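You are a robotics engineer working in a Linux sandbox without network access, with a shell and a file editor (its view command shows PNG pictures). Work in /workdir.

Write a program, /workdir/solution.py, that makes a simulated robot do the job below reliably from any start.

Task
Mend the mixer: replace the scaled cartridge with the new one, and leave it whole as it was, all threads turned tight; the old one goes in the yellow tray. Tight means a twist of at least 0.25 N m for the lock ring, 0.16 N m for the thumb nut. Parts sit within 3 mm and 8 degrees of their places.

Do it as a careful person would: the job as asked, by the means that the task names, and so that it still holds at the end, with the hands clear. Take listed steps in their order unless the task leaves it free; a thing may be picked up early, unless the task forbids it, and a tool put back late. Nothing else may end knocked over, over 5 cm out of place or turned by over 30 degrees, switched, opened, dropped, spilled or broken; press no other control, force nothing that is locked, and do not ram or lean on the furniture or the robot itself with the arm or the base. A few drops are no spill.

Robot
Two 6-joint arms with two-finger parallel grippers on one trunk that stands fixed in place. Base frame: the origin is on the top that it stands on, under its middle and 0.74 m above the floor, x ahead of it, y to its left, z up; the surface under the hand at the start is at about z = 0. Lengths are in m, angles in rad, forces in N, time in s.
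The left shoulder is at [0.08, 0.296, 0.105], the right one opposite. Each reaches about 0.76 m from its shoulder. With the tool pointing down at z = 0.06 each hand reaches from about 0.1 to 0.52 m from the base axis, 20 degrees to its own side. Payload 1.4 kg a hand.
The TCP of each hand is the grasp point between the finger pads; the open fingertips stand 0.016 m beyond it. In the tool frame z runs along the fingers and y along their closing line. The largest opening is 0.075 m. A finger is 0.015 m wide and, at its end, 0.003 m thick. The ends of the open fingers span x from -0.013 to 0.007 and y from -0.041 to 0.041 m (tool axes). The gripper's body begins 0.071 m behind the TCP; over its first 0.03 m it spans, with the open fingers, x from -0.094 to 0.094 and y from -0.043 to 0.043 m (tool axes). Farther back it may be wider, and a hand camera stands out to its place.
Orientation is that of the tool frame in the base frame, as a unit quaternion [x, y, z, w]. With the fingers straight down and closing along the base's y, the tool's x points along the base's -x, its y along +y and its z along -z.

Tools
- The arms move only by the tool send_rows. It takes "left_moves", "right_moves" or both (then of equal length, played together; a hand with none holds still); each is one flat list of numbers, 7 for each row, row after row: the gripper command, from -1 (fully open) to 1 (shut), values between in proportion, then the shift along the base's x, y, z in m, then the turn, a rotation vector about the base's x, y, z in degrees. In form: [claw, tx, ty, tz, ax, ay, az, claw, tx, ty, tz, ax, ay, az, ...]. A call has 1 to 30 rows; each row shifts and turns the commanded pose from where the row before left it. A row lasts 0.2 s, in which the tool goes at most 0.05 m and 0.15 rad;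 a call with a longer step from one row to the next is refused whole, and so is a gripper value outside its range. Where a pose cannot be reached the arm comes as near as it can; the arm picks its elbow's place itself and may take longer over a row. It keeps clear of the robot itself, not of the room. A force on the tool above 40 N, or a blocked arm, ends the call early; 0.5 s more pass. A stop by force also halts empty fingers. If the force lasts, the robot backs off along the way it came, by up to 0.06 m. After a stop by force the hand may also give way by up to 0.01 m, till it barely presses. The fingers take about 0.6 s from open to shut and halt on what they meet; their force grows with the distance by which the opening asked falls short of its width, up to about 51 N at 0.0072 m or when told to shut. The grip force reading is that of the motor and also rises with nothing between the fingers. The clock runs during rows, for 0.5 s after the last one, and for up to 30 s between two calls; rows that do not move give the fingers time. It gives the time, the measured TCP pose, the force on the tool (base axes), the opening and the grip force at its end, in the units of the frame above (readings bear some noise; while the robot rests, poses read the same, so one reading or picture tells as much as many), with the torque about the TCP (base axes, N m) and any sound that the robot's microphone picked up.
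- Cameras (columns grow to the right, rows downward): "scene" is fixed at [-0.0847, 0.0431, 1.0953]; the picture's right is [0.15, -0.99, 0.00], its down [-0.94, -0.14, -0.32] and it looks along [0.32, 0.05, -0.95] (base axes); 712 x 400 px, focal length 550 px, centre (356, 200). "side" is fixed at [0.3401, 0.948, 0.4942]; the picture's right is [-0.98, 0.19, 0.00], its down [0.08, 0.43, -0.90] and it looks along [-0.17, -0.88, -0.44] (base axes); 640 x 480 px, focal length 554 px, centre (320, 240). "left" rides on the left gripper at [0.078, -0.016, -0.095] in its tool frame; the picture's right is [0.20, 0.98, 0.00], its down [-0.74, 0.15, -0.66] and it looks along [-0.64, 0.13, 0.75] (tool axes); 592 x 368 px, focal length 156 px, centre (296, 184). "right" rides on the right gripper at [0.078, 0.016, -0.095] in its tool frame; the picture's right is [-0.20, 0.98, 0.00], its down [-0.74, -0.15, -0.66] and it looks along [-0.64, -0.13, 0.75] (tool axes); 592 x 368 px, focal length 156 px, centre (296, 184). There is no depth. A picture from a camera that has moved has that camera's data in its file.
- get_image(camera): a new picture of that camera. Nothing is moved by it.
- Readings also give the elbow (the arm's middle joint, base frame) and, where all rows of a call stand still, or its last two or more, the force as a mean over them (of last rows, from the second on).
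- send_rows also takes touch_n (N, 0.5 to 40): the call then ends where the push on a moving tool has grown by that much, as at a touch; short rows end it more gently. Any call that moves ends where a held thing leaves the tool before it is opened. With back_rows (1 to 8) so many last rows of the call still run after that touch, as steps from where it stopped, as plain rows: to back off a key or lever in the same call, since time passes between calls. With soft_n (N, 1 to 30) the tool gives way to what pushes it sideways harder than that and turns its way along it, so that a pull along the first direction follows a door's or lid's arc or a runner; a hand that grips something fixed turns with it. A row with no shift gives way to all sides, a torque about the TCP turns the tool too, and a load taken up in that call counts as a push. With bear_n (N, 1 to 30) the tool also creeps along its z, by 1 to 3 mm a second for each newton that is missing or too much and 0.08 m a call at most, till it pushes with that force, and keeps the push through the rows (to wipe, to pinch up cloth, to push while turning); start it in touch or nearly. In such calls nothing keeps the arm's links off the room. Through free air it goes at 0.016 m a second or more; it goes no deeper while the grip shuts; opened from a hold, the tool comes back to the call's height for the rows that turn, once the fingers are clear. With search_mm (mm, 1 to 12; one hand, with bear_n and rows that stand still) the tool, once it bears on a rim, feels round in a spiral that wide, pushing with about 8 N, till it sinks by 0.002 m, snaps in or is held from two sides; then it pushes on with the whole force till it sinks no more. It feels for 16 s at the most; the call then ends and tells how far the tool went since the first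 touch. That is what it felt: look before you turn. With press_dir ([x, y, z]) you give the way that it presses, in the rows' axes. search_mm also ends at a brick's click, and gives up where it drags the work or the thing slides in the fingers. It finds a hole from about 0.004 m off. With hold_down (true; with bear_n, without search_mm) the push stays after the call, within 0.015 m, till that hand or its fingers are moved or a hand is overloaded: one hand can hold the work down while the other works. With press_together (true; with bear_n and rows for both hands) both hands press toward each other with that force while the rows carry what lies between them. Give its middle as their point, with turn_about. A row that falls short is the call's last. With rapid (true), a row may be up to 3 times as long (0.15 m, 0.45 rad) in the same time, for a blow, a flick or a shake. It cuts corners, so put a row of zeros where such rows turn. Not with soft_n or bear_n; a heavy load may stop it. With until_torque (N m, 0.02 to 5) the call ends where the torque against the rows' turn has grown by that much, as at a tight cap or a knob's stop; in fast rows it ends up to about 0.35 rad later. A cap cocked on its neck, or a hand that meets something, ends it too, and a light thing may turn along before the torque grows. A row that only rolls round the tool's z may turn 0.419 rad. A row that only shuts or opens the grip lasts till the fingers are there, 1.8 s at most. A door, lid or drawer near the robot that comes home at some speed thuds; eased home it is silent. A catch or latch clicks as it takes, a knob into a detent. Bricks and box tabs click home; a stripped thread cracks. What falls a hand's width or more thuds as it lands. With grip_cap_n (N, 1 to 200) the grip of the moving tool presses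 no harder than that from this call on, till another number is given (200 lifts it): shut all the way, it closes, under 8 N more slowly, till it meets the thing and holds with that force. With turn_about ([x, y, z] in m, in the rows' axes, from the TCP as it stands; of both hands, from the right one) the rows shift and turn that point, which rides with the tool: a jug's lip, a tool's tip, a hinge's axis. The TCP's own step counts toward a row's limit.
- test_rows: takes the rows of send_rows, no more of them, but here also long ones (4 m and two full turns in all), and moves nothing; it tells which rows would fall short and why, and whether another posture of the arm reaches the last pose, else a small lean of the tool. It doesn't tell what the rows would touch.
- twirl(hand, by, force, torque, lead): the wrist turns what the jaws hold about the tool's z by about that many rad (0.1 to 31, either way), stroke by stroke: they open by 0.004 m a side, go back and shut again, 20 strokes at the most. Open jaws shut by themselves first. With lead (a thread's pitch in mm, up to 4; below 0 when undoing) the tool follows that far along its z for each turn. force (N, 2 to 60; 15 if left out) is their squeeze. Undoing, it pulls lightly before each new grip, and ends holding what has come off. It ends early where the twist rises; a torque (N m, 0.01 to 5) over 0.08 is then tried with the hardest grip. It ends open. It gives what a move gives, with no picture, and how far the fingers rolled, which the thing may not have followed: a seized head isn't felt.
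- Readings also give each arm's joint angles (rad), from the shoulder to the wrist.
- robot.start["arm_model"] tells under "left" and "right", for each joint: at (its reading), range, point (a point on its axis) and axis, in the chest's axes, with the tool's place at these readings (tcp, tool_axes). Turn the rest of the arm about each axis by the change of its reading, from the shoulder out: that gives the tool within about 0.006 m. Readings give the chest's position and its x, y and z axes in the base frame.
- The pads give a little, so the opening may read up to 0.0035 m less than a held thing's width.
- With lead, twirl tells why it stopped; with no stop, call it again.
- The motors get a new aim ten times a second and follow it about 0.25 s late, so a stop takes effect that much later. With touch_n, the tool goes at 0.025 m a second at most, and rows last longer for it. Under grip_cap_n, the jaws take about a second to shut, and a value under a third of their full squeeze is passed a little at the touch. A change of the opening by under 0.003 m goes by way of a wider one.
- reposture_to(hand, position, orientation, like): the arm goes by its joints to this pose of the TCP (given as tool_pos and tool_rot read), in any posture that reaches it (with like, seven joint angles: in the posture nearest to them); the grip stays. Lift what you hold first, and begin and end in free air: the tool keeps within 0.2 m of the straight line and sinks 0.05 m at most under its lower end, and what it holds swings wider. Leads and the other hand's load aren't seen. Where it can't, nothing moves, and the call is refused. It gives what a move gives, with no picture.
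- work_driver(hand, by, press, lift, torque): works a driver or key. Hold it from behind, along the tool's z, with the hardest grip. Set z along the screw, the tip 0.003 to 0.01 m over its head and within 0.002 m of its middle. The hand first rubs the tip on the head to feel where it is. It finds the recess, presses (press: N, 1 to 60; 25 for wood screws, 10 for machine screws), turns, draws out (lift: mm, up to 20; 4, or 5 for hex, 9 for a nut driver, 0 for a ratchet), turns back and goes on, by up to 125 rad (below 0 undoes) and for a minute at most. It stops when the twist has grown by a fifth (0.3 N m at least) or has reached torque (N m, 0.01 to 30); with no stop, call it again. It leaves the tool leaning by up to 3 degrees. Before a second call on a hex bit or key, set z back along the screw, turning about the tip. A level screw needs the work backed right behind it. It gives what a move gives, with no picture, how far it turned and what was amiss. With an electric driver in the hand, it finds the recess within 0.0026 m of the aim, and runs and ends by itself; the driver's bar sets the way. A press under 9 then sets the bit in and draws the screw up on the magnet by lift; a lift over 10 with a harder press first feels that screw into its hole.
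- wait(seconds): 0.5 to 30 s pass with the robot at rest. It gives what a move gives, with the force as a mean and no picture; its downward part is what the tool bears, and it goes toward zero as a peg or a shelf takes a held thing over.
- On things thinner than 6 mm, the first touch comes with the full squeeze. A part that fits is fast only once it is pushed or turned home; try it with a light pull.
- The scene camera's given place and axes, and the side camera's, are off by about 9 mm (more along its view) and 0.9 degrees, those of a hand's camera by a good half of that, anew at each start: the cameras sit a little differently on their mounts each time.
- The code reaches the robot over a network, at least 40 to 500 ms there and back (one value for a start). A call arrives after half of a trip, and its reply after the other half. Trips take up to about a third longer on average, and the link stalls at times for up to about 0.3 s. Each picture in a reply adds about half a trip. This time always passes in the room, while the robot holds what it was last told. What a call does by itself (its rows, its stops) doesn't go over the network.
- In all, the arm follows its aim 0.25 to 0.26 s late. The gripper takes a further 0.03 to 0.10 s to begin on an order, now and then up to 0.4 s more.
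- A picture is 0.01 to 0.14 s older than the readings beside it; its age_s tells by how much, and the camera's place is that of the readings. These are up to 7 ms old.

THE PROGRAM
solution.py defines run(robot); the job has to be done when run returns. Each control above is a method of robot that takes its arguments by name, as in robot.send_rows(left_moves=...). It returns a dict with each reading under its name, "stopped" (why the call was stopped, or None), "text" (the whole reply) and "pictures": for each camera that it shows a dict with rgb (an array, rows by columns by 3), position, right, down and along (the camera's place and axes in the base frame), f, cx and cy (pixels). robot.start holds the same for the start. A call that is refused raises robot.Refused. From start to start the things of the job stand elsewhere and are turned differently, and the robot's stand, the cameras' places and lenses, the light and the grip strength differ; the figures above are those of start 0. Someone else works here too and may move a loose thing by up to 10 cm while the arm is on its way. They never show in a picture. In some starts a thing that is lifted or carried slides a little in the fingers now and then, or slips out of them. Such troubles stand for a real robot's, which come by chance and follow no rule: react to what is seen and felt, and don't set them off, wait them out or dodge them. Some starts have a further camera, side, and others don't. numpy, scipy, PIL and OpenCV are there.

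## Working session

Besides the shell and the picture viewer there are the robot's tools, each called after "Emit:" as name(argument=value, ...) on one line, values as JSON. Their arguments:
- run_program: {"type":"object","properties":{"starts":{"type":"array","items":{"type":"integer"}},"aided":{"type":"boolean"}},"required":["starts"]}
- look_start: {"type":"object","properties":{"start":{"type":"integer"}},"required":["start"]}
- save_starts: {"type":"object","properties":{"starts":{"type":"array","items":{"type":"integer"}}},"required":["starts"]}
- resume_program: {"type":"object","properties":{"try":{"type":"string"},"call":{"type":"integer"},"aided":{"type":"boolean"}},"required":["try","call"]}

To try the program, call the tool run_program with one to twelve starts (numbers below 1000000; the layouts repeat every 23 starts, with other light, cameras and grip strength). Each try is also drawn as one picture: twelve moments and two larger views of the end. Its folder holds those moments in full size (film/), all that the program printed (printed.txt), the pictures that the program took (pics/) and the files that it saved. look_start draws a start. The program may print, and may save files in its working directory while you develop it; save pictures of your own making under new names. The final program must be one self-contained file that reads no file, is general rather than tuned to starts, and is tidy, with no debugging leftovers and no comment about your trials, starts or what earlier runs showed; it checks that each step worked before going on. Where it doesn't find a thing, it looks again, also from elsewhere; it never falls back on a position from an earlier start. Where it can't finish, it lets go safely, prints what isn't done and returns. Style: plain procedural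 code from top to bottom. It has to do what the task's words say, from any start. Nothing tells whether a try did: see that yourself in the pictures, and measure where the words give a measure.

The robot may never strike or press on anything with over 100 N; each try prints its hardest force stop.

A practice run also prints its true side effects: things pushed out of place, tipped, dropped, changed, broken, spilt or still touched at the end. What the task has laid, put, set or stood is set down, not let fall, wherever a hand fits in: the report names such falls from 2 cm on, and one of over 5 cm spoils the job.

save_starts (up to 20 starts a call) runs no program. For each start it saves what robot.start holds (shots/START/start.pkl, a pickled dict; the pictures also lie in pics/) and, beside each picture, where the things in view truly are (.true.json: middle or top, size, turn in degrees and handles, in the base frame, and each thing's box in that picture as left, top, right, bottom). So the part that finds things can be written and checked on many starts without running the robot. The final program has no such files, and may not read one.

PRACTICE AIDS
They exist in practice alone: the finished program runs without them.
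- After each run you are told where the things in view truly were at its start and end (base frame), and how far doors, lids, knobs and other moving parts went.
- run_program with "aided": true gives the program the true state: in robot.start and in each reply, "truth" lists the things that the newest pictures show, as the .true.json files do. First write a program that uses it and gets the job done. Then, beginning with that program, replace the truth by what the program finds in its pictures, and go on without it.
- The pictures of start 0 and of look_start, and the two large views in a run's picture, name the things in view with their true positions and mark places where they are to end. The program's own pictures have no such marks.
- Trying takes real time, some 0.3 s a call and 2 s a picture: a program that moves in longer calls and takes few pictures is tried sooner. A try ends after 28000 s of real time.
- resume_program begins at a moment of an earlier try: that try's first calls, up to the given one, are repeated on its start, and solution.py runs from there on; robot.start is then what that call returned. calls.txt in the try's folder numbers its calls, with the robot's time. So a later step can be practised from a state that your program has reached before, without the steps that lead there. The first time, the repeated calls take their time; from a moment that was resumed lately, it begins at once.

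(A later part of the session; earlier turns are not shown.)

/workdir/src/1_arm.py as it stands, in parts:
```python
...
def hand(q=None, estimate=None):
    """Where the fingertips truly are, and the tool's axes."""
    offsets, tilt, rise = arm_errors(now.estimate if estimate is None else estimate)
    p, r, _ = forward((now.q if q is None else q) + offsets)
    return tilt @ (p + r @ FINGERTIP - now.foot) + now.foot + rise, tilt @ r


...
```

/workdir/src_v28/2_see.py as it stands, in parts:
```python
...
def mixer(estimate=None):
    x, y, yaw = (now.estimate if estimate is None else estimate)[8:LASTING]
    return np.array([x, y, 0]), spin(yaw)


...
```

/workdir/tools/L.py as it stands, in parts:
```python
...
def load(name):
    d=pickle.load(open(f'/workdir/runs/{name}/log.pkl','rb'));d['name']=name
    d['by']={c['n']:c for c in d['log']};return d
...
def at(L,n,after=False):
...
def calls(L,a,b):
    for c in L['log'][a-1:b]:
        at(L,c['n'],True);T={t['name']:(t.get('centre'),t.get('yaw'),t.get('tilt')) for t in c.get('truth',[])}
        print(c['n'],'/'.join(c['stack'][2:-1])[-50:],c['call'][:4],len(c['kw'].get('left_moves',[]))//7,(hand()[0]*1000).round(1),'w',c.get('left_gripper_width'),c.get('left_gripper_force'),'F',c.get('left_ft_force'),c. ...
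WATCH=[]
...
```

Emit:
run_program(starts=[0,1,3,6,8,14], aided=true)

```text
start 0: the program ran to its end; ended at 375 s after 195 calls; force stops 2, the hardest at 44 N; side effects: none; picture: runs/029_start0/film.png
truly, at the start (base frame, m): new cartridge middle [0.136, 0.072, 0.043], turned 43.0 degrees; mixer handle middle [0.208, 0.2, 0.136], turned -90.0 degrees; cover dome middle [0.24, 0.2, 0.109], turned -90.0 degrees; thumb nut middle [0.24, 0.2, 0.154], turned -90.0 degrees; yellow tray top [0.35, 0.03, 0.004], turned -160.0 degrees; leaflet middle [0.476, 0.382, 0.133], turned -74.0 degrees; scrap tray middle [0.35, 0.03, 0.013], turned -160.0 degrees
truly, at the end (base frame, m): new cartridge middle [0.136, 0.072, 0.043], turned 43.0 degrees; mixer handle middle [0.0, 0.62, 0.007], turned 8.0 degrees; cover dome middle [0.239, 0.201, 0.112], turned -93.0 degrees; thumb nut middle [0.17, 0.559, 0.008], turned 36.0 degrees; scaled cartridge middle [0.238, 0.2, 0.113], turned -90.0 degrees; yellow tray top [0.35, 0.03, 0.004], turned -160.0 degrees; leaflet middle [0.476, 0.382, 0.133], turned -74.0 degrees
FORCED 137 handle Mishap: the handle slipped out of the fingers.
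FORCED 185 cover dome Mishap: the cover dome slid in the fingers.
Stopped: the hand is caught.
Not done: remove the cover dome, remove the limit collar, remove the lock ring, discard the old cartridge, put on the new cartridge, put on the lock ring, put on the limit collar, put on the cover dome, put on the handle, put on the thumb nut, straighten the handle

start 1: the program ran to its end; ended at 1534 s after 793 calls; force stops 0; side effects: none; picture: runs/029_start1/film.png
truly, at the start (base frame, m): new cartridge middle [0.16, 0.007, 0.043], turned -179.0 degrees; mixer handle middle [0.308, 0.15, 0.136], turned -90.0 degrees; cover dome middle [0.34, 0.15, 0.109], turned -90.0 degrees; thumb nut middle [0.34, 0.15, 0.154], turned -90.0 degrees; yellow tray top [0.227, -0.153, 0.004], turned -1.0 degrees; scrap tray middle [0.227, -0.153, 0.013], turned -1.0 degrees; leaflet middle [0.63, 0.463, 0.133], turned -89.0 degrees
truly, at the end (base frame, m): mixer handle middle [0.309, 0.15, 0.136], turned -91.0 degrees; cover dome middle [0.34, 0.15, 0.109], turned -87.0 degrees; thumb nut middle [0.34, 0.15, 0.154], turned -9.0 degrees; scaled cartridge middle [0.228, -0.15, 0.047], turned -131.0 degrees; yellow tray top [0.227, -0.153, 0.004], turned -1.0 degrees; scrap tray middle [0.227, -0.153, 0.013], turned -1.0 degrees
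FORCED 141 handle Mishap: the handle slipped out of the fingers.
FORCED 188 limit collar Mishap: the limit collar slipped out of the fingers.
FORCED 351 lock ring Mishap: the lock ring slipped out of the fingers.
FORCED 493 limit collar Mishap: the limit collar slipped out of the fingers.
The mixer is mended.

start 3: the program ran to its end; ended at 2367 s after 1181 calls; force stops 0; side effects: none; picture: runs/029_start3/film.png
truly, at the start (base frame, m): new cartridge middle [0.159, 0.041, 0.043], turned 97.0 degrees; mixer handle middle [0.258, 0.15, 0.136], turned -90.0 degrees; cover dome middle [0.29, 0.15, 0.109], turned -90.0 degrees; thumb nut middle [0.29, 0.15, 0.154], turned -90.0 degrees; yellow tray top [0.172, -0.124, 0.004], turned -125.0 degrees; leaflet middle [0.463, 0.473, 0.133], turned -89.0 degrees; scrap tray middle [0.172, -0.124, 0.013], turned -125.0 degrees
truly, at the end (base frame, m): new cartridge middle [0.288, 0.149, 0.113], turned -91.0 degrees; mixer handle middle [0.258, 0.15, 0.136], turned -91.0 degrees; cover dome middle [0.29, 0.15, 0.109], turned -165.0 degrees; thumb nut middle [0.29, 0.15, 0.154], turned -28.0 degrees; scaled cartridge middle [0.17, -0.129, 0.047], turned -143.0 degrees; yellow tray top [0.172, -0.124, 0.004], turned -125.0 degrees; leaflet middle [0.463, 0.473, 0.133], turned -89.0 degrees; scrap tray middle [0.172, -0.124, 0.013], turned -125.0 degrees
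FORCED 144 handle Mishap: the handle slipped out of the fingers.
FORCED 269 cover dome Mishap: the cover dome slipped out of the fingers.
FORCED 383 old cartridge Mishap: the old cartridge slipped out of the fingers.
FORCED 550 lock ring Mishap: the lock ring slipped out of the fingers.
FORCED 844 limit collar Mishap: the limit collar slipped out of the fingers.
FORCED 1019 thumb nut Mishap: the thumb nut slipped out of the fingers.
The mixer is mended.

start 6: the program ran to its end; ended at 2290 s after 1145 calls; force stops 0; side effects: none; picture: runs/029_start6/film.png
truly, at the start (base frame, m): new cartridge middle [0.163, 0.121, 0.043], turned -105.0 degrees; mixer handle middle [0.258, 0.15, 0.136], turned -90.0 degrees; cover dome middle [0.29, 0.15, 0.109], turned -90.0 degrees; thumb nut middle [0.29, 0.15, 0.154], turned -90.0 degrees; yellow tray top [0.143, -0.083, 0.004], turned -14.0 degrees; leaflet middle [0.502, 0.412, 0.133], turned -72.0 degrees; scrap tray middle [0.143, -0.083, 0.013], turned -14.0 degrees
truly, at the end (base frame, m): 
FORCED 119 thumb nut Mishap: the thumb nut slipped out of the fingers.
FORCED 164 cover dome Mishap: the cover dome slipped out of the fingers.
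Mishap: the cover dome cannot be picked up.
Mishap: the cover dome cannot be picked up.
Mishap: the cover dome cannot be picked up.
FORCED 549 lock ring Mishap: the lock ring slipped out of the fingers.
FORCED 606 old cartridge Mishap: the old cartridge slipped out of the fingers.
Mishap: the old cartridge slipped out of the fingers.
Mishap: the old cartridge slid in the fingers.
FORCED 951 new cartridge Mishap: the new cartridge slipped out of the fingers.
Mishap: the new cartridge is not to be seen.
Mishap: the new cartridge is not to be seen.
Mishap: the new cartridge is not to be seen.
Mishap: the new cartridge is not to be seen.
Mishap: the new cartridge is not to be seen.
Mishap: the new cartridge is not to be seen.
Mishap: the new cartridge is not to be seen.
Stopped: too many mishaps with the new cartridge.
Not done: put on the new cartridge, put on the lock ring, put on the limit collar, put on the cover dome, put on the handle, put on the thumb nut, straighten the handle

start 8: the program ran to its end; ended at 1275 s after 456 calls; force stops 0; side effects: none; picture: runs/029_start8/film.png
truly, at the start (base frame, m): new cartridge middle [0.303, -0.066, 0.043], turned 37.0 degrees; mixer handle middle [0.308, 0.2, 0.136], turned -90.0 degrees; cover dome middle [0.34, 0.2, 0.109], turned -90.0 degrees; thumb nut middle [0.34, 0.2, 0.154], turned -90.0 degrees; yellow tray top [0.226, 0.095, 0.004], turned 6.0 degrees; scrap tray middle [0.226, 0.095, 0.013], turned 6.0 degrees; leaflet middle [0.559, 0.448, 0.133], turned -92.0 degrees
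truly, at the end (base frame, m): new cartridge middle [0.303, -0.066, 0.043], turned 37.0 degrees; mixer handle middle [0.246, 0.604, 0.01], turned -124.0 degrees; cover dome middle [0.34, 0.2, 0.109], turned -90.0 degrees; thumb nut middle [0.263, 0.473, 0.008], turned 4.0 degrees; scaled cartridge middle [0.338, 0.2, 0.113], turned -90.0 degrees; yellow tray top [0.226, 0.095, 0.004], turned 6.0 degrees; leaflet middle [0.559, 0.448, 0.133], turned -92.0 degrees
FORCED 119 thumb nut Mishap: the thumb nut slipped out of the fingers.
FORCED 145 handle Mishap: the handle slipped out of the fingers.
Stopped: the handle cannot be stood up.
Not done: remove the handle, remove the cover dome, remove the limit collar, remove the lock ring, discard the old cartridge, put on the new cartridge, put on the lock ring, put on the limit collar, put on the cover dome, put on the handle, put on the thumb nut, straighten the handle

start 14: the program ran to its end; ended at 3197 s after 1683 calls; force stops 0; side effects: none; picture: runs/029_start14/film.png
truly, at the start (base frame, m): new cartridge middle [0.199, 0.108, 0.043], turned -35.0 degrees; mixer handle middle [0.308, 0.15, 0.136], turned -90.0 degrees; cover dome middle [0.34, 0.15, 0.109], turned -90.0 degrees; thumb nut middle [0.34, 0.15, 0.154], turned -90.0 degrees; yellow tray top [0.177, -0.081, 0.004], turned -177.0 degrees; leaflet middle [0.546, 0.505, 0.133], turned -105.0 degrees; scrap tray middle [0.177, -0.081, 0.013], turned -177.0 degrees
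truly, at the end (base frame, m): new cartridge middle [0.338, 0.15, 0.113], turned -86.0 degrees; limit collar middle [0.34, 0.15, 0.116], turned -91.0 degrees; mixer handle middle [0.018, 0.564, 0.007], turned 8.0 degrees; lock ring middle [0.34, 0.15, 0.101], turned 160.0 degrees; cover dome middle [0.3, 0.552, 0.027], turned 41.0 degrees; thumb nut middle [0.204, 0.538, 0.008], turned 31.0 degrees; scaled cartridge middle [0.178, -0.08, 0.047], turned -123.0 degrees; yellow tray top [0.177, -0.081, 0.004], turned -177.0 degrees; leaflet middle [0.549, 0.511, 0.133], turned -105.0 degrees; scrap tray middle [0.177, -0.081, 0.013], turned -177.0 degrees
FORCED 242 lock ring Mishap: the lock ring slipped out of the fingers.
FORCED 283 old cartridge Mishap: the old cartridge slipped out of the fingers.
FORCED 448 new cartridge Mishap: the new cartridge slipped out of the fingers.
FORCED 721 cover dome Mishap: the cover dome slipped out of the fingers.
Mishap: the cover dome cannot be picked up.
Mishap: the cover dome does not go into its place.
Mishap: the cover dome cannot be picked up.
Mishap: the cover dome cannot be picked up.
Mishap: the cover dome cannot be picked up.
Mishap: the cover dome cannot be picked up.
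Mishap: the cover dome cannot be picked up.
Stopped: too many mishaps with the cover dome.
Not done: put on the cover dome, put on the handle, put on the thumb nut, straighten the handle
```

```bash
cd /workdir && cat > tools/rec.py <<'EOF'
exec(open('/workdir/tools/L.py').read())
NM={"old cartridge": "scaled cartridge", "handle": "mixer handle"}
for name in sorted(os.path.basename(os.path.dirname(p)) for a in sys.argv[1:] for p in glob.glob(f'/workdir/runs/{a}*/log.pkl')):
    L=load(name);log=L['log'];m=np.round([t for t in L['start']['truth'] if t['name']=='cover dome'][0]['centre'],2)*[1,1,0]
    for i,c in enumerate(log[:-1]):
        if 'recover' in log[i+1]['stack'] and 'recover' not in c['stack'] and c['before'][0]['held']:
            pn=c['before'][0]['held']['part'];k=NM.get(pn,pn);at(L,c['n'],True)
            ts=[(d['n'],t) for d in log[i:i+40] for t in d.get('truth',[]) if t['name']==k]
            j=i+1
            while j<len(log)-1 and 'recover' in log[j]['stack']:j+=1
            t=ts[0][1] if ts else None;u=ts[min(4,len(ts)-1)][1] if ts else None
            print(name[4:],c['n'],pn,'/'.join(c['stack'][3:-2])[-40:],'hand-mixer',((hand()[0]-mixer()[0])*1000).round().astype(int).tolist(),'lands',u and ((u['centre']-m)*1000).round().astype(int).tolist(),u and u['tilt'],'abs',u and u['centre'],'recover calls',j-i)
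EOF
python3 tools/rec.py 029
```

```text
start0 138 handle sist/remove/park/free_spot/travel/follow hand-mixer [11, 22, 193] lands [-30, 2, 138] 36 abs [0.21, 0.202, 0.138] recover calls 36
start0 186 cover dome /remove/take_off/lift_off/rise/go/follow hand-mixer [-1, 2, 147] lands [-1, 1, 112] 5 abs [0.239, 0.201, 0.112] recover calls 3
start1 142 handle sist/remove/park/free_spot/travel/follow hand-mixer [-37, 181, 191] lands [-27, 129, 7] 11 abs [0.313, 0.279, 0.007] recover calls 14
start1 189 limit collar sist/remove/park/free_spot/travel/follow hand-mixer [-202, 385, 191] lands [-153, 345, 5] 0 abs [0.187, 0.495, 0.005] recover calls 14
start1 352 lock ring st/put_on/lower_into_place/travel/follow hand-mixer [-135, 414, 195] lands [-146, 469, 8] 0 abs [0.194, 0.619, 0.008] recover calls 14
start1 494 limit collar st/put_on/lower_into_place/travel/follow hand-mixer [-85, 300, 193] lands [-133, 348, 5] 0 abs [0.207, 0.498, 0.005] recover calls 14
start14 243 lock ring sist/remove/park/free_spot/travel/follow hand-mixer [-8, 59, 191] lands [38, 184, 8] 0 abs [0.378, 0.334, 0.008] recover calls 26
start14 284 old cartridge st/persist/persist/discard/travel/follow hand-mixer [-55, -123, 192] lands [57, -226, 16] 90 abs [0.397, -0.076, 0.016] recover calls 115
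start14 449 new cartridge st/put_on/lower_into_place/travel/follow hand-mixer [-124, -40, 192] lands [-107, -122, 16] 90 abs [0.233, 0.028, 0.016] recover calls 65
start14 722 cover dome st/put_on/lower_into_place/travel/follow hand-mixer [-37, 241, 189] lands [-244, 381, 17] 180 abs [0.096, 0.531, 0.017] recover calls 260
start14 1106 cover dome ersist/put_on/lower_into_place/go/follow hand-mixer [4, 0, 141] lands [-212, 400, 200] 179 abs [0.128, 0.55, 0.2] recover calls 573
start3 145 handle sist/remove/park/free_spot/travel/follow hand-mixer [-8, 33, 189] lands [-110, -137, 7] 11 abs [0.18, 0.013, 0.007] recover calls 112
start3 270 cover dome sist/remove/park/free_spot/travel/follow hand-mixer [-77, 368, 188] lands [-324, 519, 17] 0 abs [-0.034, 0.669, 0.017] recover calls 14
start3 384 old cartridge st/persist/persist/discard/travel/follow hand-mixer [-20, -144, 201] lands [119, -116, 43] 0 abs [0.409, 0.034, 0.043] recover calls 14
start3 551 lock ring st/put_on/lower_into_place/travel/follow hand-mixer [-52, 351, 193] lands [-103, 460, 8] 180 abs [0.187, 0.61, 0.008] recover calls 172
start3 845 limit collar st/put_on/lower_into_place/travel/follow hand-mixer [40, 151, 194] lands [35, 218, 5] 0 abs [0.325, 0.368, 0.005] recover calls 14
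start3 1020 thumb nut st/put_on/lower_into_place/travel/follow hand-mixer [-8, 303, 190] lands [-58, 357, 8] 0 abs [0.232, 0.507, 0.008] recover calls 14
start6 120 thumb nut sist/remove/park/free_spot/travel/follow hand-mixer [-181, 406, 191] lands [-139, 348, 8] 0 abs [0.151, 0.498, 0.008] recover calls 14
start6 165 cover dome sist/remove/park/free_spot/travel/follow hand-mixer [8, 155, 189] lands [12, 335, 17] 180 abs [0.302, 0.485, 0.017] recover calls 315
start6 550 lock ring /remove/take_off/lift_off/rise/go/follow hand-mixer [-1, 1, 167] lands [0, 0, 106] 0 abs [0.29, 0.15, 0.106] recover calls 41
start6 607 old cartridge st/persist/persist/discard/travel/follow hand-mixer [-146, -238, 86] lands [-134, -74, 17] 90 abs [0.156, 0.076, 0.017] recover calls 243
start6 871 old cartridge ist/discard/fetch/pick_up/rise/go/follow hand-mixer [31, 316, 190] lands None None abs None recover calls 31
start6 952 new cartridge ut_on/fetch/park/free_spot/travel/follow hand-mixer [-74, 18, 190] lands None None abs None recover calls 190
start8 120 thumb nut sist/remove/park/free_spot/travel/follow hand-mixer [-134, 313, 189] lands [-77, 273, 8] 0 abs [0.263, 0.473, 0.008] recover calls 14
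start8 146 handle sist/remove/park/free_spot/travel/follow hand-mixer [-68, 250, 189] lands [-14, 168, 10] 180 abs [0.326, 0.368, 0.01] recover calls 307
```

```bash
cd /workdir && grep -v locate runs/029_start8/trace.txt | awk '$1>=146 && $1<=260' | cut -c1-190
```

```text
 146    !! ['travel', 'follow', 'send', 'send'] None ['heard: thud']
 146       at [95.0,241.3,189.0] [267.5,452.0,189.0] 0.0003
 146    RAISE Mishap the handle slipped out of the fingers
 146  recover handle t=355
 148   let_go handle [0.326, 0.368, 0.01] yaw 130.0 tilt 180 age 0
 148   stand_up handle t=358
 152    search handle/0 n=94 share 0.67 score -0.33 x [344.4,393.1,0.6] size 0.002 true-est [3.5,-5.9,2.6] yaw 178 tilt 180 age 0 rank 1.49
 152    search handle/180 n=119 share 0.94 score 0.94 x [344.1,390.6,1.6] size 0.006 true-est [4.0,-4.6,-1.6] yaw -1 tilt 180 age 0 rank 1.76
 152    choose_grip [180.  13.] roll 24
 155    search handle/0 n=93 share 0.72 score -0.28 x [348.5,391.7,-4.3] size -0.013 true-est [0.8,-3.2,7.5] yaw 179 tilt 180 age 0 rank 1.65
 155    search handle/180 n=100 share 0.80 score 0.80 x [344.7,388.8,0.6] size 0.002 true-est [4.3,-3.4,-0.6] yaw -1 tilt 180 age 0 rank 1.73
 157    track handle/0 n=79 share 0.58 score -0.42 x [345.9,391.6,-3.5] size 0.004 true-est [5.2,0.1,6.7] yaw 178 tilt 180 age 0
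 157    track handle/180 n=106 share 0.80 score 0.80 x [344.3,389.1,0.1] size 0.006 true-est [5.6,1.8,-0.1] yaw -1 tilt 180 age 0
 159    track handle/0 n=80 share 0.58 score -0.42 x [348.1,392.3,-4.5] size 0.009 true-est [-3.0,-2.5,7.7] yaw 179 tilt 180 age 0
 159    track handle/180 n=106 share 0.78 score 0.78 x [345.8,390.4,-0.4] size 0.004 true-est [-2.1,-3.9,0.4] yaw -1 tilt 180 age 0
 159    inspect handle/180 n=106 share 0.78 score 0.78 x [345.8,390.4,-0.4] size 0.004 true-est [-2.1,-3.9,0.4] yaw -1 tilt 180 age 0
 159    pick_up handle t=401
 164     search handle/180 n=97 share 0.92 score 0.92 x [342.7,390.5,1.2] size 0.004 true-est [6.6,-3.6,-1.2] yaw -1 tilt 180 age 0 rank 1.87
 164     choose_grip [180.  13.] roll 23
 167     search handle/180 n=97 share 0.78 score 0.78 x [344.7,389.1,0.7] size 0.002 true-est [4.0,-3.6,-0.7] yaw -1 tilt 180 age 0 rank 1.68
 169     track handle/180 n=110 share 0.84 score 0.84 x [344.5,389.6,0.0] size 0.006 true-est [5.5,1.3,-0.0] yaw -1 tilt 180 age 0
 171     track handle/180 n=107 share 0.79 score 0.79 x [345.7,390.9,-0.1] size 0.005 true-est [-2.5,-3.9,0.1] yaw -1 tilt 180 age 0
 171     inspect handle/180 n=107 share 0.79 score 0.79 x [345.7,390.9,-0.1] size 0.005 true-est [-2.5,-3.9,0.1] yaw -1 tilt 180 age 0
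 171     choose_grip [180.  13.] roll 24
 173     track handle/180 n=101 share 0.77 score 0.77 x [344.5,388.6,-1.2] size 0.011 true-est [4.4,-3.4,1.2] yaw -1 tilt 180 age 0
 176     press_down True z 1.4 F [-0.8, 0.8, 8.8] 
 177     feel_table z -0.6 lowest 1.2 handle/180 n=101 share 0.77 score 0.77 x [344.0,388.1,-0.6] size 0.006 true-est [5.2,-3.3,0.6] yaw -1 tilt 180 age 0
 179     track handle/180 n=63 share 0.69 score 0.69 x [345.5,388.3,-0.0] size 0.006 true-est [3.9,-2.6,0.0] yaw -1 tilt 180 age 0
 180     close_on True w 0.0213 f 55 hand [302.8,352.0,1.7]
 180     hold [-54.2,-0.0,14.3] HELD true-est [3.2,-2.7,0.0] yaw -1 tilt 180 age 0
 181    park  t=458
 184     free_spot [132.7,570.5,0.0]
 189     press_down True z 1.4 F [-0.4, 2.2, 9.6] HELD true-est [7.3,2.0,-1.5] yaw -1 tilt 180 age 0
 192     let_go handle [0.11, 0.583, 0.01] yaw 64.0 tilt 180 age 0
 192    pick_up handle t=484
 196     search handle/180 n=69 share 0.87 score 0.87 x [132.7,566.9,1.3] size 0.005 true-est [3.8,-5.4,-1.3] yaw -1 tilt 180 age 0 rank 1.76
 196     choose_grip [  0. -24.] roll 80
 199     search handle/180 n=109 share 0.64 score 0.64 x [134.3,566.4,2.0] size 0.004 true-est [-0.7,-5.6,-2.0] yaw -1 tilt 180 age 0 rank 1.45
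 201     track handle/180 n=129 share 0.82 score 0.82 x [133.7,568.3,2.0] size -0.001 true-est [2.5,-4.6,-2.0] yaw -0 tilt 180 age 0
 203     track handle/180 n=112 share 0.71 score 0.71 x [132.3,570.0,1.3] size -0.004 true-est [-6.5,1.8,-1.3] yaw -1 tilt 180 age 0
 203     inspect handle/180 n=112 share 0.71 score 0.71 x [132.3,570.0,1.3] size -0.004 true-est [-6.5,1.8,-1.3] yaw -1 tilt 180 age 0
 203     choose_grip [  0. -24.] roll 80
 205     track handle/180 n=122 share 0.77 score 0.77 x [133.0,567.9,1.8] size 0.011 true-est [-4.7,-3.7,-1.8] yaw -1 tilt 180 age 0
 207     press_down True z 6.1 F [0.0, -1.0, 4.5] 
 208     feel_table z 3.5 lowest 5.5 handle/180 n=122 share 0.77 score 0.77 x [132.8,568.2,3.5] size 0.001 true-est [-5.1,-3.6,-3.5] yaw -1 tilt 180 age 0
 210     track handle/180 n=137 share 0.67 score 0.67 x [133.1,568.3,3.6] size 0.001 true-est [-4.8,-3.1,-3.6] yaw -0 tilt 180 age 0
 211     close_on True w 0.0210 f 55 hand [81.9,593.2,6.6]
 211     hold [51.0,0.0,25.6] HELD true-est [-4.8,-2.5,-3.6] yaw -0 tilt 180 age 0
 212    tip_upright  t=538
 215     free_spot [305.7,563.3,0.0]
 220     press_down True z 10.8 F [2.0, 2.0, 6.9] HELD true-est [7.0,1.2,0.7] yaw -1 tilt 124 age 0
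 225     let_go handle [0.243, 0.607, 0.01] yaw -124.0 tilt 180 age 0
 229    search handle/0 n=51 share 0.65 score 0.65 x [204.4,622.0,2.4] size 0.009 true-est [8.6,-7.2,0.8] yaw 179 tilt 180 age 0 rank 1.49
 229    search handle/180 n=64 share 0.93 score 0.93 x [208.1,623.3,2.0] size 0.007 true-est [5.6,-6.1,-2.0] yaw -0 tilt 180 age 0 rank 1.77
 229    choose_grip [  0. -24.] roll -99
 232    search handle/0 n=89 share 0.49 score -0.51 x [203.3,622.0,2.9] size 0.006 true-est [11.8,0.3,0.3] yaw 178 tilt 180 age 0 rank 1.33
 232    search handle/180 n=128 share 0.80 score 0.80 x [208.0,623.8,1.8] size 0.003 true-est [8.4,-0.8,-1.8] yaw -0 tilt 180 age 0 rank 1.66
 234    track handle/0 n=97 share 0.53 score -0.47 x [206.1,626.1,-2.4] size 0.031 true-est [6.7,5.9,5.6] yaw 179 tilt 180 age 0
 234    track handle/180 n=137 share 0.83 score 0.83 x [208.3,625.0,0.9] size 0.017 true-est [5.7,5.4,-0.9] yaw -1 tilt 180 age 0
 236    track handle/0 n=59 share 0.41 score -0.59 x [205.9,626.8,-2.1] size 0.018 true-est [1.1,-9.2,5.3] yaw 179 tilt 180 age 0
 236    track handle/180 n=101 share 0.73 score 0.73 x [208.4,625.7,1.5] size 0.012 true-est [1.2,-7.7,-1.5] yaw -1 tilt 180 age 0
 236    inspect handle/180 n=101 share 0.73 score 0.73 x [208.4,625.7,1.5] size 0.012 true-est [1.2,-7.7,-1.5] yaw -1 tilt 180 age 0
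 236    pick_up handle t=621
 241     search handle/180 n=68 share 0.96 score 0.96 x [205.5,623.3,1.2] size 0.004 true-est [5.2,-9.2,-1.2] yaw -1 tilt 180 age 0 rank 1.85
 241     choose_grip [  0. -24.] roll -98
 244     search handle/180 n=132 share 0.85 score 0.85 x [208.2,623.9,2.3] size 0.005 true-est [7.7,-1.4,-2.3] yaw -2 tilt 180 age 0 rank 1.72
 246     track handle/180 n=136 share 0.84 score 0.84 x [208.4,625.2,0.5] size 0.012 true-est [5.9,4.9,-0.5] yaw -2 tilt 180 age 0
 248     track handle/180 n=92 share 0.70 score 0.70 x [208.5,626.0,1.8] size 0.010 true-est [0.9,-7.7,-1.8] yaw -1 tilt 180 age 0
 248     inspect handle/180 n=92 share 0.70 score 0.70 x [208.5,626.0,1.8] size 0.010 true-est [0.9,-7.7,-1.8] yaw -1 tilt 180 age 0
 248     choose_grip [  0. -24.] roll -98
 250     track handle/180 n=125 share 0.80 score 0.80 x [208.8,625.5,1.9] size 0.007 true-est [6.7,3.0,-1.9] yaw -1 tilt 180 age 0
 252     press_down True z 5.0 F [1.4, 1.3, 4.6] 
 253     feel_table z 2.8 lowest 4.7 handle/180 n=125 share 0.80 score 0.80 x [208.9,625.3,2.8] size 0.001 true-est [6.5,3.2,-2.8] yaw -1 tilt 180 age 0
 255     track handle/180 n=153 share 0.76 score 0.76 x [208.9,625.4,3.1] size 0.003 true-est [6.6,2.8,-3.1] yaw -2 tilt 180 age 0
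 256     close_on True w 0.0213 f 55 hand [254.1,594.8,5.5]
 256     hold [48.7,0.0,24.7] HELD true-est [5.8,3.2,-3.1] yaw -2 tilt 180 age 0
 257    tip_upright  t=680
 260     free_spot [305.7,563.3,0.0]
```

View /workdir/runs/029_start8/film.png

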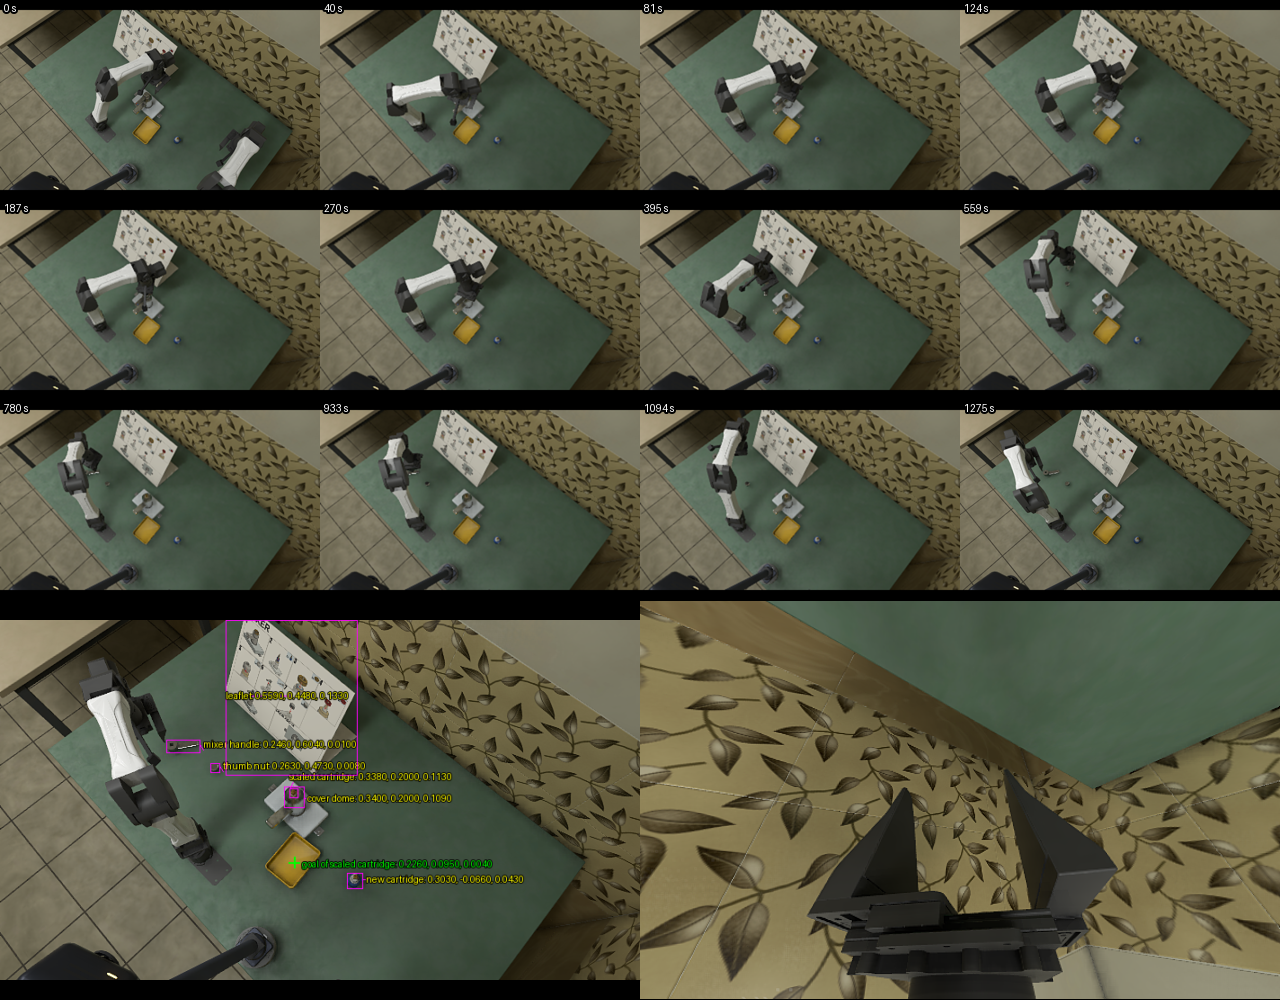

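```bash
cd /workdir && cat > v/a.py <<'EOF'
exec(open('/workdir/tools/L.py').read())
L=load('029_start8');WATCH=['mixer handle'];calls(L,216,226);calls(L,261,270)
EOF
python3 v/a.py | cut -c1-230; grep -v locate runs/029_start8/trace.txt | awk '$1>=146' | grep -E "let_go|press_down|hold " | cut -c1-150
```

```text
216 st/recover/stand_up/tip_upright/travel/follow/send send 25 [353.7 529.8  74.4] w 0.021 55.6 F [0.9, 1.5, 2.1] [-0.04, 0.1, 0.03]  [] ([0.345, 0.538, 0.057], -123.0, 123)
217 t/recover/stand_up/tip_upright/travel/nudge/settle repo 0 [355.4 530.2  74.6] w 0.021 54.8 F [-2.9, -5.8, -2.7] [0.04, 0.11, 0.06]  [] ([0.346, 0.537, 0.057], -123.0, 122)
218 ver/stand_up/tip_upright/press_down/go/follow/send send 3 [355.8 530.7  67.1] w 0.021 55.2 F [0.9, -0.6, 2.5] [-0.04, 0.12, 0.04]  [] ([0.347, 0.538, 0.049], -123.0, 122)
219 ver/stand_up/tip_upright/press_down/go/follow/send send 3 [355.1 529.7  62.3] w 0.021 55.0 F [1.8, 0.1, 4.4] [0.03, 0.25, 0.04]  [] ([0.346, 0.537, 0.045], -123.0, 122)
220 ver/stand_up/tip_upright/press_down/go/follow/send send 3 [356.6 528.9  61. ] w 0.021 54.6 F [2.0, 2.0, 6.9] [0.07, 0.36, 0.03]  [] ([0.347, 0.536, 0.044], -124.0, 124)
221 sist/recover/stand_up/tip_upright/grip/follow/send send 2 [359.8 526.9  57.9] w 0.022 5.6 F [0.4, -0.8, 3.3] [-0.07, 0.16, 0.02]  [] ([0.35, 0.535, 0.043], -124.0, 128)
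222 t/persist/recover/stand_up/tip_upright/follow/send send 21 [255.5 595.2  13.4] w 0.0219 5.4 F [0.9, -0.2, 2.7] [-0.08, 0.0, 0.03]  [] ([0.242, 0.607, 0.016], -124.0, 173)
223 t/recover/stand_up/tip_upright/let_go/relax/settle repo 0 [255.4 594.5  13.9] w 0.0219 5.1 F [-0.2, -0.3, -0.2] [-0.02, -0.01, 0.05]  [] ([0.241, 0.608, 0.016], -124.0, 173)
224 cover/stand_up/tip_upright/let_go/grip/follow/send send 2 [255.3 594.2  13.9] w 0.075 0.1 F [-0.2, -0.8, 0.0] [-0.02, -0.02, 0.03]  [] ([0.243, 0.607, 0.01], -124.0, 180)
225 er/stand_up/tip_upright/let_go/rise/go/follow/send send 16 [254.6 593.9 191.8] w 0.075 0.0 F [2.0, -1.1, -3.9] [0.06, 0.01, 0.05]  [] ([0.243, 0.607, 0.01], -124.0, 180)
226 /persist/persist/recover/stand_up/grip/follow/send send 2 [254.5 593.9 192.8] w 0.075 0.1 F [0.4, -2.0, -4.3] [0.08, 0.08, 0.07]  [] ([0.243, 0.607, 0.01], -124.0, 180)
261 st/recover/stand_up/tip_upright/travel/follow/send send 25 [351.2 531.7  72.2] w 0.0213 55.5 F [0.9, 0.3, 2.7] [-0.04, 0.07, 0.05]  [] ([0.343, 0.539, 0.057], -124.0, 123)
262 t/recover/stand_up/tip_upright/travel/nudge/settle repo 0 [353.  531.5  73.3] w 0.0213 54.7 F [-0.4, -1.2, -3.3] [0.06, 0.09, -0.02]  [] ([0.345, 0.539, 0.057], -124.0, 123)
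263 ver/stand_up/tip_upright/press_down/go/follow/send send 3 [354.1 531.4  65.4] w 0.0213 55.0 F [0.3, 0.7, 2.5] [0.0, 0.08, -0.02]  [] ([0.346, 0.538, 0.049], -124.0, 122)
264 ver/stand_up/tip_upright/press_down/go/follow/send send 3 [353.5 530.8  60.7] w 0.0213 54.6 F [1.1, 1.2, 5.3] [0.06, 0.32, 0.06]  [] ([0.345, 0.537, 0.045], -124.0, 122)
265 ver/stand_up/tip_upright/press_down/go/follow/send send 3 [355.5 529.4  58.9] w 0.0213 55.0 F [1.3, 1.9, 8.1] [0.02, 0.34, 0.04]  [] ([0.347, 0.537, 0.044], -124.0, 124)
266 sist/recover/stand_up/tip_upright/grip/follow/send send 2 [356.6 529.1  58.3] w 0.0217 9.1 F [-0.1, -1.0, 3.7] [0.02, 0.11, 0.02]  [] ([0.347, 0.536, 0.044], -124.0, 125)
267 t/persist/recover/stand_up/tip_upright/follow/send send 21 [257.2 594.6  15.8] w 0.0217 5.0 F [2.5, -0.2, 2.4] [-0.11, 0.0, 0.07]  [] ([0.245, 0.606, 0.018], -124.0, 170)
268 t/recover/stand_up/tip_upright/let_go/relax/settle repo 0 [257.5 593.7  16.2] w 0.0217 5.2 F [1.2, -0.4, 0.0] [-0.05, -0.04, 0.04]  [] ([0.245, 0.606, 0.018], -124.0, 170)
269 cover/stand_up/tip_upright/let_go/grip/follow/send send 2 [257.3 593.5  16.3] w 0.0751 0.0 F [0.0, -1.7, -0.3] [-0.03, -0.02, -0.01]  [] ([0.246, 0.605, 0.01], -124.0, 180)
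270 er/stand_up/tip_upright/let_go/rise/go/follow/send send 16 [256.7 591.6 190.8] w 0.0751 0.1 F [0.8, -0.5, -3.9] [0.06, 0.05, 0.04]  [] ([0.246, 0.605, 0.01], -124.0, 180)
 148   let_go handle [0.326, 0.368, 0.01] yaw 130.0 tilt 180 age 0
 176     press_down True z 1.4 F [-0.8, 0.8, 8.8] 
 180     hold [-54.2,-0.0,14.3] HELD true-est [3.2,-2.7,0.0] yaw -1 tilt 180 age 0
 189     press_down True z 1.4 F [-0.4, 2.2, 9.6] HELD true-est [7.3,2.0,-1.5] yaw -1 tilt 180 age 0
 192     let_go handle [0.11, 0.583, 0.01] yaw 64.0 tilt 180 age 0
 207     press_down True z 6.1 F [0.0, -1.0, 4.5] 
 211     hold [51.0,0.0,25.6] HELD true-est [-4.8,-2.5,-3.6] yaw -0 tilt 180 age 0
 220     press_down True z 10.8 F [2.0, 2.0, 6.9] HELD true-est [7.0,1.2,0.7] yaw -1 tilt 124 age 0
 225     let_go handle [0.243, 0.607, 0.01] yaw -124.0 tilt 180 age 0
 252     press_down True z 5.0 F [1.4, 1.3, 4.6] 
 256     hold [48.7,0.0,24.7] HELD true-est [5.8,3.2,-3.1] yaw -2 tilt 180 age 0
 265     press_down True z 10.7 F [1.3, 1.9, 8.1] HELD true-est [6.7,1.5,0.7] yaw -1 tilt 124 age 0
 270     let_go handle [0.246, 0.605, 0.01] yaw -124.0 tilt 180 age 0
 297     press_down True z 5.2 F [0.5, 0.5, 5.5] 
 302     hold [49.0,-0.0,24.7] HELD true-est [5.3,2.9,-3.0] yaw -0 tilt 180 age 0
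 311     press_down True z 10.2 F [1.8, 1.8, 6.2] HELD true-est [6.3,1.4,1.2] yaw -2 tilt 125 age 0
 316     let_go handle [0.245, 0.605, 0.01] yaw -124.0 tilt 180 age 0
 343     press_down True z 5.1 F [0.7, 0.7, 5.7] 
 347     hold [49.0,0.0,25.1] HELD true-est [6.6,2.8,-2.6] yaw -1 tilt 180 age 0
 356     press_down True z 12.7 F [3.0, 5.2, 4.7] HELD true-est [5.7,1.2,-0.3] yaw -0 tilt 122 age 0
 361     let_go handle [0.247, 0.604, 0.01] yaw -124.0 tilt 180 age 0
 388     press_down True z 5.2 F [-0.7, 0.7, 4.6] 
 393     hold [49.5,0.0,24.2] HELD true-est [6.1,2.5,-3.4] yaw -1 tilt 180 age 0
 402     press_down True z 12.1 F [0.6, 1.9, 8.5] HELD true-est [6.5,1.9,0.3] yaw -1 tilt 123 age 0
 407     let_go handle [0.246, 0.605, 0.01] yaw -124.0 tilt 180 age 0
 434     press_down True z 5.1 F [0.2, -0.3, 4.6] 
 438     hold [48.7,-0.0,25.2] HELD true-est [6.6,2.5,-2.8] yaw -1 tilt 180 age 0
 447     press_down True z 11.3 F [1.5, 3.3, 8.5] HELD true-est [4.8,0.8,0.1] yaw -1 tilt 124 age 0
 452     let_go handle [0.246, 0.604, 0.01] yaw -124.0 tilt 180 age 0
 454   let_go handle [0.246, 0.604, 0.01] yaw -124.0 tilt 180 age 0
```

```bash
cd /workdir && f(){ grep -v locate runs/029_start$1/trace.txt | awk -v a=$2 -v b=$3 '$1>=a && $1<=b' | grep -vE "track|search" | cut -c1-170; }; f 3 551 725; echo; f 6 165 485
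```

```text
 551    !! ['travel', 'follow', 'send', 'send'] None ['heard: thud']
 551       at [234.2,266.0,193.1] [229.2,498.4,193.1] 0.0
 551    RAISE Mishap the lock ring slipped out of the fingers
 551  recover lock ring t=1100
 553   let_go lock ring [0.187, 0.61, 0.008] yaw 20.0 tilt 180 age 0
 553   stand_up lock ring t=1103
 560    choose_grip [100.  13.] roll 32
 567    inspect none
 572    choose_grip [ 30. -24.] roll -38
 579    inspect lock ring/180 n=19 share 0.21 score 0.37 x [182.3,607.0,-1.4] size -0.006 true-est [3.0,-4.7,1.4] yaw 0 tilt 180 age 0
 579    pick_up lock ring t=1191
 584     choose_grip [ 30. -24.] roll -38
 591     inspect lock ring/180 n=32 share 0.32 score 0.53 x [181.8,606.7,-1.8] size -0.006 true-est [3.4,-5.2,1.8] yaw 0 tilt 180 age 0
 591     choose_grip [ 30. -24.] roll -38
 596     press_down True z 4.5 F [1.8, 3.0, 5.0] 
 597     feel_table z 1.6 lowest 3.9 lock ring/180 n=58 share 0.60 score 0.58 x [181.8,604.7,1.6] size -0.011 true-est [7.2,2.0,-1.6] yaw 0 tilt 180 age 0
 600     close_on True w 0.0468 f 52 hand [182.8,606.3,10.4]
 600     hold [-2.3,-0.0,8.8] HELD true-est [7.4,1.9,-0.5] yaw 0 tilt 180 age 0
 601    tip_upright  t=1237
 604     free_spot [35.6,578.9,0.0]
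 610     press_down True z 15.1 F [-1.4, -0.1, 8.4] HELD true-est [5.0,1.3,4.6] yaw 0 tilt 123 age 0
 615     let_go lock ring [0.023, 0.578, 0.008] yaw 16.0 tilt 180 age 2
 619    choose_grip [110. -24.] roll 12
 626    inspect lock ring/180 n=19 share 0.22 score 0.44 x [20.8,575.3,-2.5] size -0.020 true-est [-1.7,-3.0,2.5] yaw 0 tilt 180 age 13
 626    pick_up lock ring t=1299
 631     choose_grip [120. -24.] roll 22
 638     inspect lock ring/180 n=29 share 0.49 score 0.19 x [-36.3,598.4,-3.3] size -0.031 true-est [-3.3,-1.6,3.3] yaw 0 tilt 180 age 0
 638     choose_grip [110.  37.] roll 2
 643     press_down True z 1.8 F [1.1, -3.8, 12.5] 
 644     feel_table z -3.2 lowest -1.2 lock ring/180 n=23 share 0.24 score -0.19 x [-35.3,595.6,-3.2] size -0.029 true-est [3.4,-3.6,3.2] yaw 0 tilt 180 age 0
 647     close_on True w 0.0472 f 53 hand [-35.2,596.8,4.6]
 647     hold [5.1,0.0,5.6] HELD true-est [2.6,-4.1,2.9] yaw -0 tilt 179 age 0
 648    tip_upright  t=1346
 651     free_spot [55.5,560.0,0.0]
 656     press_down True z 23.5 F [-0.8, -0.8, 5.7] HELD true-est [1.2,-4.2,-0.9] yaw -0 tilt 108 age 0
 661     let_go lock ring [0.046, 0.56, 0.024] yaw 82.0 tilt 90 age 0
 665    choose_grip [  0. -24.] roll -99
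 672    inspect lock ring/90 n=43 share 0.53 score 0.53 x [34.0,558.8,-2.1] size -0.024 true-est [0.9,-4.6,2.2] yaw 180 tilt 90 age 0
 672    pick_up lock ring t=1407
 677     choose_grip [  0. -24.] roll -98
 684     inspect lock ring/90 n=32 share 0.40 score 0.40 x [34.0,558.9,-2.4] size -0.023 true-est [0.8,-4.6,2.5] yaw 180 tilt 90 age 0
 684     choose_grip [  0. -24.] roll -104
 691     press_down True z 2.3 F [2.0, -0.5, 8.7] 
 692     feel_table z -0.4 lowest 1.6 lock ring/90 n=56 share 0.79 score 0.79 x [33.1,558.4,-0.4] size -0.025 true-est [4.6,3.4,0.5] yaw -180 tilt 90 age 0
 696     close_on True w 0.0471 f 53 hand [41.3,558.4,20.3]
 696     hold [-0.6,-0.0,22.0] HELD true-est [5.5,4.4,0.1] yaw -179 tilt 90 age 0
 697    tip_upright  t=1463
 700     free_spot [55.5,560.0,0.0]
 706     press_down True z -2.5 F [-1.4, -0.1, 8.7] HELD true-est [4.3,2.3,2.4] yaw -148 tilt 32 age 0
 711     let_go lock ring [0.057, 0.564, 0.008] yaw 141.0 tilt 0 age 0
 715    choose_grip [ 80. -24.] roll -11
 722    inspect lock ring/0 n=63 share 0.72 score 1.22 x [53.7,561.2,-1.8] size -0.012 true-est [-0.8,-4.3,1.8] yaw -0 tilt 0 age 0
 722  put_on lock ring t=1522
 722   pick_up lock ring t=1522

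 165    !! ['travel', 'follow', 'send', 'send'] None ['heard: thud']
 165       at [11.0,154.4,189.4] [317.9,300.0,189.4] 0.0001
 165    RAISE Mishap the cover dome slipped out of the fingers
 165  recover cover dome t=320
 167   let_go cover dome [0.302, 0.485, 0.017] yaw 64.0 tilt 180 age 0
 167   stand_up cover dome t=322
 171    choose_grip [30. 13.] roll -3
 178    inspect cover dome/180 n=39 share 0.55 score 0.55 x [321.5,484.9,1.5] size 0.016 true-est [-0.1,19.5,-1.0] yaw 0 tilt 180 age 0
 178    pick_up cover dome t=338
 183     choose_grip [30. 37.] roll -5
 190     inspect cover dome/180 n=67 share 0.77 score 0.77 x [321.3,485.7,-1.4] size 0.029 true-est [-0.8,19.3,1.9] yaw 0 tilt 180 age 0
 190     choose_grip [40. 37.] roll 5
 197     press_down True z 6.1 F [-4.4, -4.0, 11.6] 
 198     feel_table z 0.2 lowest 2.7 cover dome/180 n=44 share 0.53 score 0.53 x [320.3,483.7,0.2] size 0.018 true-est [-13.2,12.8,0.3] yaw 0 tilt 180 age 0
 203     close_on True w 0.0521 f 52 hand [321.2,484.5,22.1]
 203     hold [14.4,-0.0,16.7] HELD true-est [-12.4,13.5,0.4] yaw 0 tilt 180 age 0
 204    tip_upright  t=378
 207     free_spot [274.0,564.2,0.0]
 213     press_down True z 23.2 F [-1.2, 3.4, 5.0] HELD true-est [14.4,12.6,-2.3] yaw 0 tilt 107 age 0
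 218     let_go cover dome [0.282, 0.537, 0.017] yaw 154.0 tilt 180 age 0
 222    choose_grip [40. 37.] roll -4
 229    inspect cover dome/180 n=66 share 0.75 score 0.75 x [301.2,539.2,-1.2] size 0.031 true-est [1.2,19.3,1.7] yaw -0 tilt 180 age 0
 229    pick_up cover dome t=425
 234     choose_grip [40. 37.] roll -4
 241     inspect cover dome/180 n=67 share 0.78 score 0.78 x [301.0,539.5,-1.4] size 0.032 true-est [0.8,19.1,1.9] yaw -0 tilt 180 age 0
 241     choose_grip [40. 37.] roll -5
 248     press_down True z 6.3 F [-1.9, -2.6, 12.0] 
 249     feel_table z 0.4 lowest 3.1 cover dome/180 n=50 share 0.60 score 0.60 x [299.1,536.8,0.4] size 0.024 true-est [-12.9,11.1,0.1] yaw -0 tilt 180 age 0
 254     close_on True w 0.0520 f 52 hand [299.9,537.3,22.4]
 254     hold [15.1,-0.0,15.9] HELD true-est [-10.8,12.1,-0.1] yaw -0 tilt 180 age 0
 255    tip_upright  t=466
 258     free_spot [274.0,564.2,0.0]
 264     press_down True z 26.6 F [-0.7, 1.9, 5.6] HELD true-est [14.9,12.6,-5.8] yaw -0 tilt 111 age 0
 269     let_go cover dome [0.254, 0.57, 0.027] yaw -139.0 tilt 90 age 0
 273    choose_grip [50. 13.] roll -2
 280    inspect cover dome/180 n=37 share 0.45 score 0.45 x [267.1,575.1,12.9] size -0.066 true-est [-0.4,14.0,-2.4] yaw -0 tilt 90 age 0
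 280    pick_up cover dome t=512
 285     choose_grip [80. 37.] roll 28
 292     inspect cover dome/180 n=22 share 0.28 score 0.28 x [263.1,581.4,8.2] size 0.016 true-est [-0.5,14.6,2.3] yaw -0 tilt 90 age 0
 292     choose_grip [50. 37.] roll -4
 301     press_down True z 7.0 F [-1.2, -1.9, 8.2] 
 302     feel_table z 6.6 lowest 3.8 cover dome/180 n=21 share 0.27 score 0.27 x [271.0,587.8,6.6] size 0.084 true-est [-24.5,1.8,3.9] yaw -0 tilt 90 age 0
 312     choose_grip [80. 37.] roll 26
 319     inspect cover dome/180 n=31 share 0.41 score 0.41 x [250.7,585.5,0.5] size 0.000 true-est [-12.6,9.7,10.0] yaw -0 tilt 90 age 0
 319     choose_grip [60. 37.] roll 4
 327     choose_grip [ 10. -24.] roll -44
 334     inspect cover dome/180 n=36 share 0.38 score 0.38 x [248.8,556.2,10.2] size -0.084 true-est [-9.8,14.3,0.3] yaw -0 tilt 90 age 0
 334     choose_grip [50. 37.] roll -4
 337     RAISE Mishap the cover dome cannot be picked up
 337  recover cover dome t=604
 340   let_go cover dome [0.232, 0.552, 0.027] yaw -139.0 tilt 90 age 0
 340   stand_up cover dome t=609
 344    choose_grip [50. 13.] roll -3
 351    inspect cover dome/180 n=45 share 0.58 score 0.58 x [238.2,570.6,-0.3] size -0.003 true-est [-15.4,12.2,10.8] yaw -0 tilt 90 age 0
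 351    pick_up cover dome t=627
 356     choose_grip [50. 37.] roll -4
 363     inspect cover dome/180 n=26 share 0.35 score 0.35 x [236.1,574.6,2.2] size 0.004 true-est [-19.9,11.5,8.3] yaw -0 tilt 90 age 0
 363     choose_grip [60. 37.] roll 3
 371     choose_grip [ 90. -24.] roll 36
 378     inspect cover dome/180 n=38 share 0.49 score 0.49 x [227.6,559.6,-3.9] size -0.010 true-est [-6.9,7.1,14.4] yaw -0 tilt 90 age 0
 378     choose_grip [ 90. -24.] roll 33
 386     choose_grip [ 90. -24.] roll 36
 393     inspect cover dome/180 n=30 share 0.40 score 0.40 x [227.3,560.0,-5.3] size -0.014 true-est [-7.4,7.3,15.8] yaw -0 tilt 90 age 0
 393     choose_grip [ 90. -24.] roll 33
 396     RAISE Mishap the cover dome cannot be picked up
 396  recover cover dome t=705
 399   let_go cover dome [0.23, 0.55, 0.027] yaw -139.0 tilt 90 age 0
 399   stand_up cover dome t=710
 403    choose_grip [50. 13.] roll -3
 410    inspect cover dome/180 n=41 share 0.54 score 0.54 x [234.7,569.9,-2.0] size -0.007 true-est [-17.2,11.1,12.5] yaw -0 tilt 90 age 0
 410    pick_up cover dome t=728
 415     choose_grip [ 10. -24.] roll -44
 422     inspect cover dome/180 n=33 share 0.38 score 0.38 x [245.1,568.4,-8.7] size -0.020 true-est [-22.6,7.7,19.2] yaw -0 tilt 90 age 0
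 422     choose_grip [60. 37.] roll 5
 429     press_down True z 6.7 F [-1.1, -2.5, 11.4] 
 430     feel_table z 0.6 lowest 3.2 cover dome/180 n=23 share 0.29 score 0.29 x [244.5,558.2,0.6] size -0.087 true-est [-14.3,8.5,9.9] yaw -0 tilt 90 age 0
 434     close_on False w 0.0307 f 52 hand [245.6,558.7,22.5]
 440     choose_grip [ 10. -24.] roll -43
 447     inspect cover dome/180 n=26 share 0.26 score 0.26 x [250.7,557.5,9.4] size -0.063 true-est [-6.8,11.1,-0.9] yaw -0 tilt 120 age 0
 447     choose_grip [50. 37.] roll -3
 455     choose_grip [ 10. -24.] roll -43
 462     inspect cover dome/180 n=23 share 0.24 score 0.24 x [250.2,557.5,10.3] size -0.071 true-est [-6.6,10.6,-1.8] yaw -0 tilt 120 age 0
 462     choose_grip [50. 37.] roll -4
 465     RAISE Mishap the cover dome cannot be picked up
 465  recover cover dome t=813
 468   let_go cover dome [0.238, 0.555, 0.025] yaw -139.0 tilt 120 age 0
 468   stand_up cover dome t=817
 472    choose_grip [50. 13.] roll -2
 479    inspect cover dome/0 n=27 share 0.42 score 0.66 x [257.5,554.5,12.1] size -0.046 true-est [7.1,18.2,-3.6] yaw -0 tilt 120 age 0
 479  remove cover dome t=835
 479  remove limit collar t=835
```

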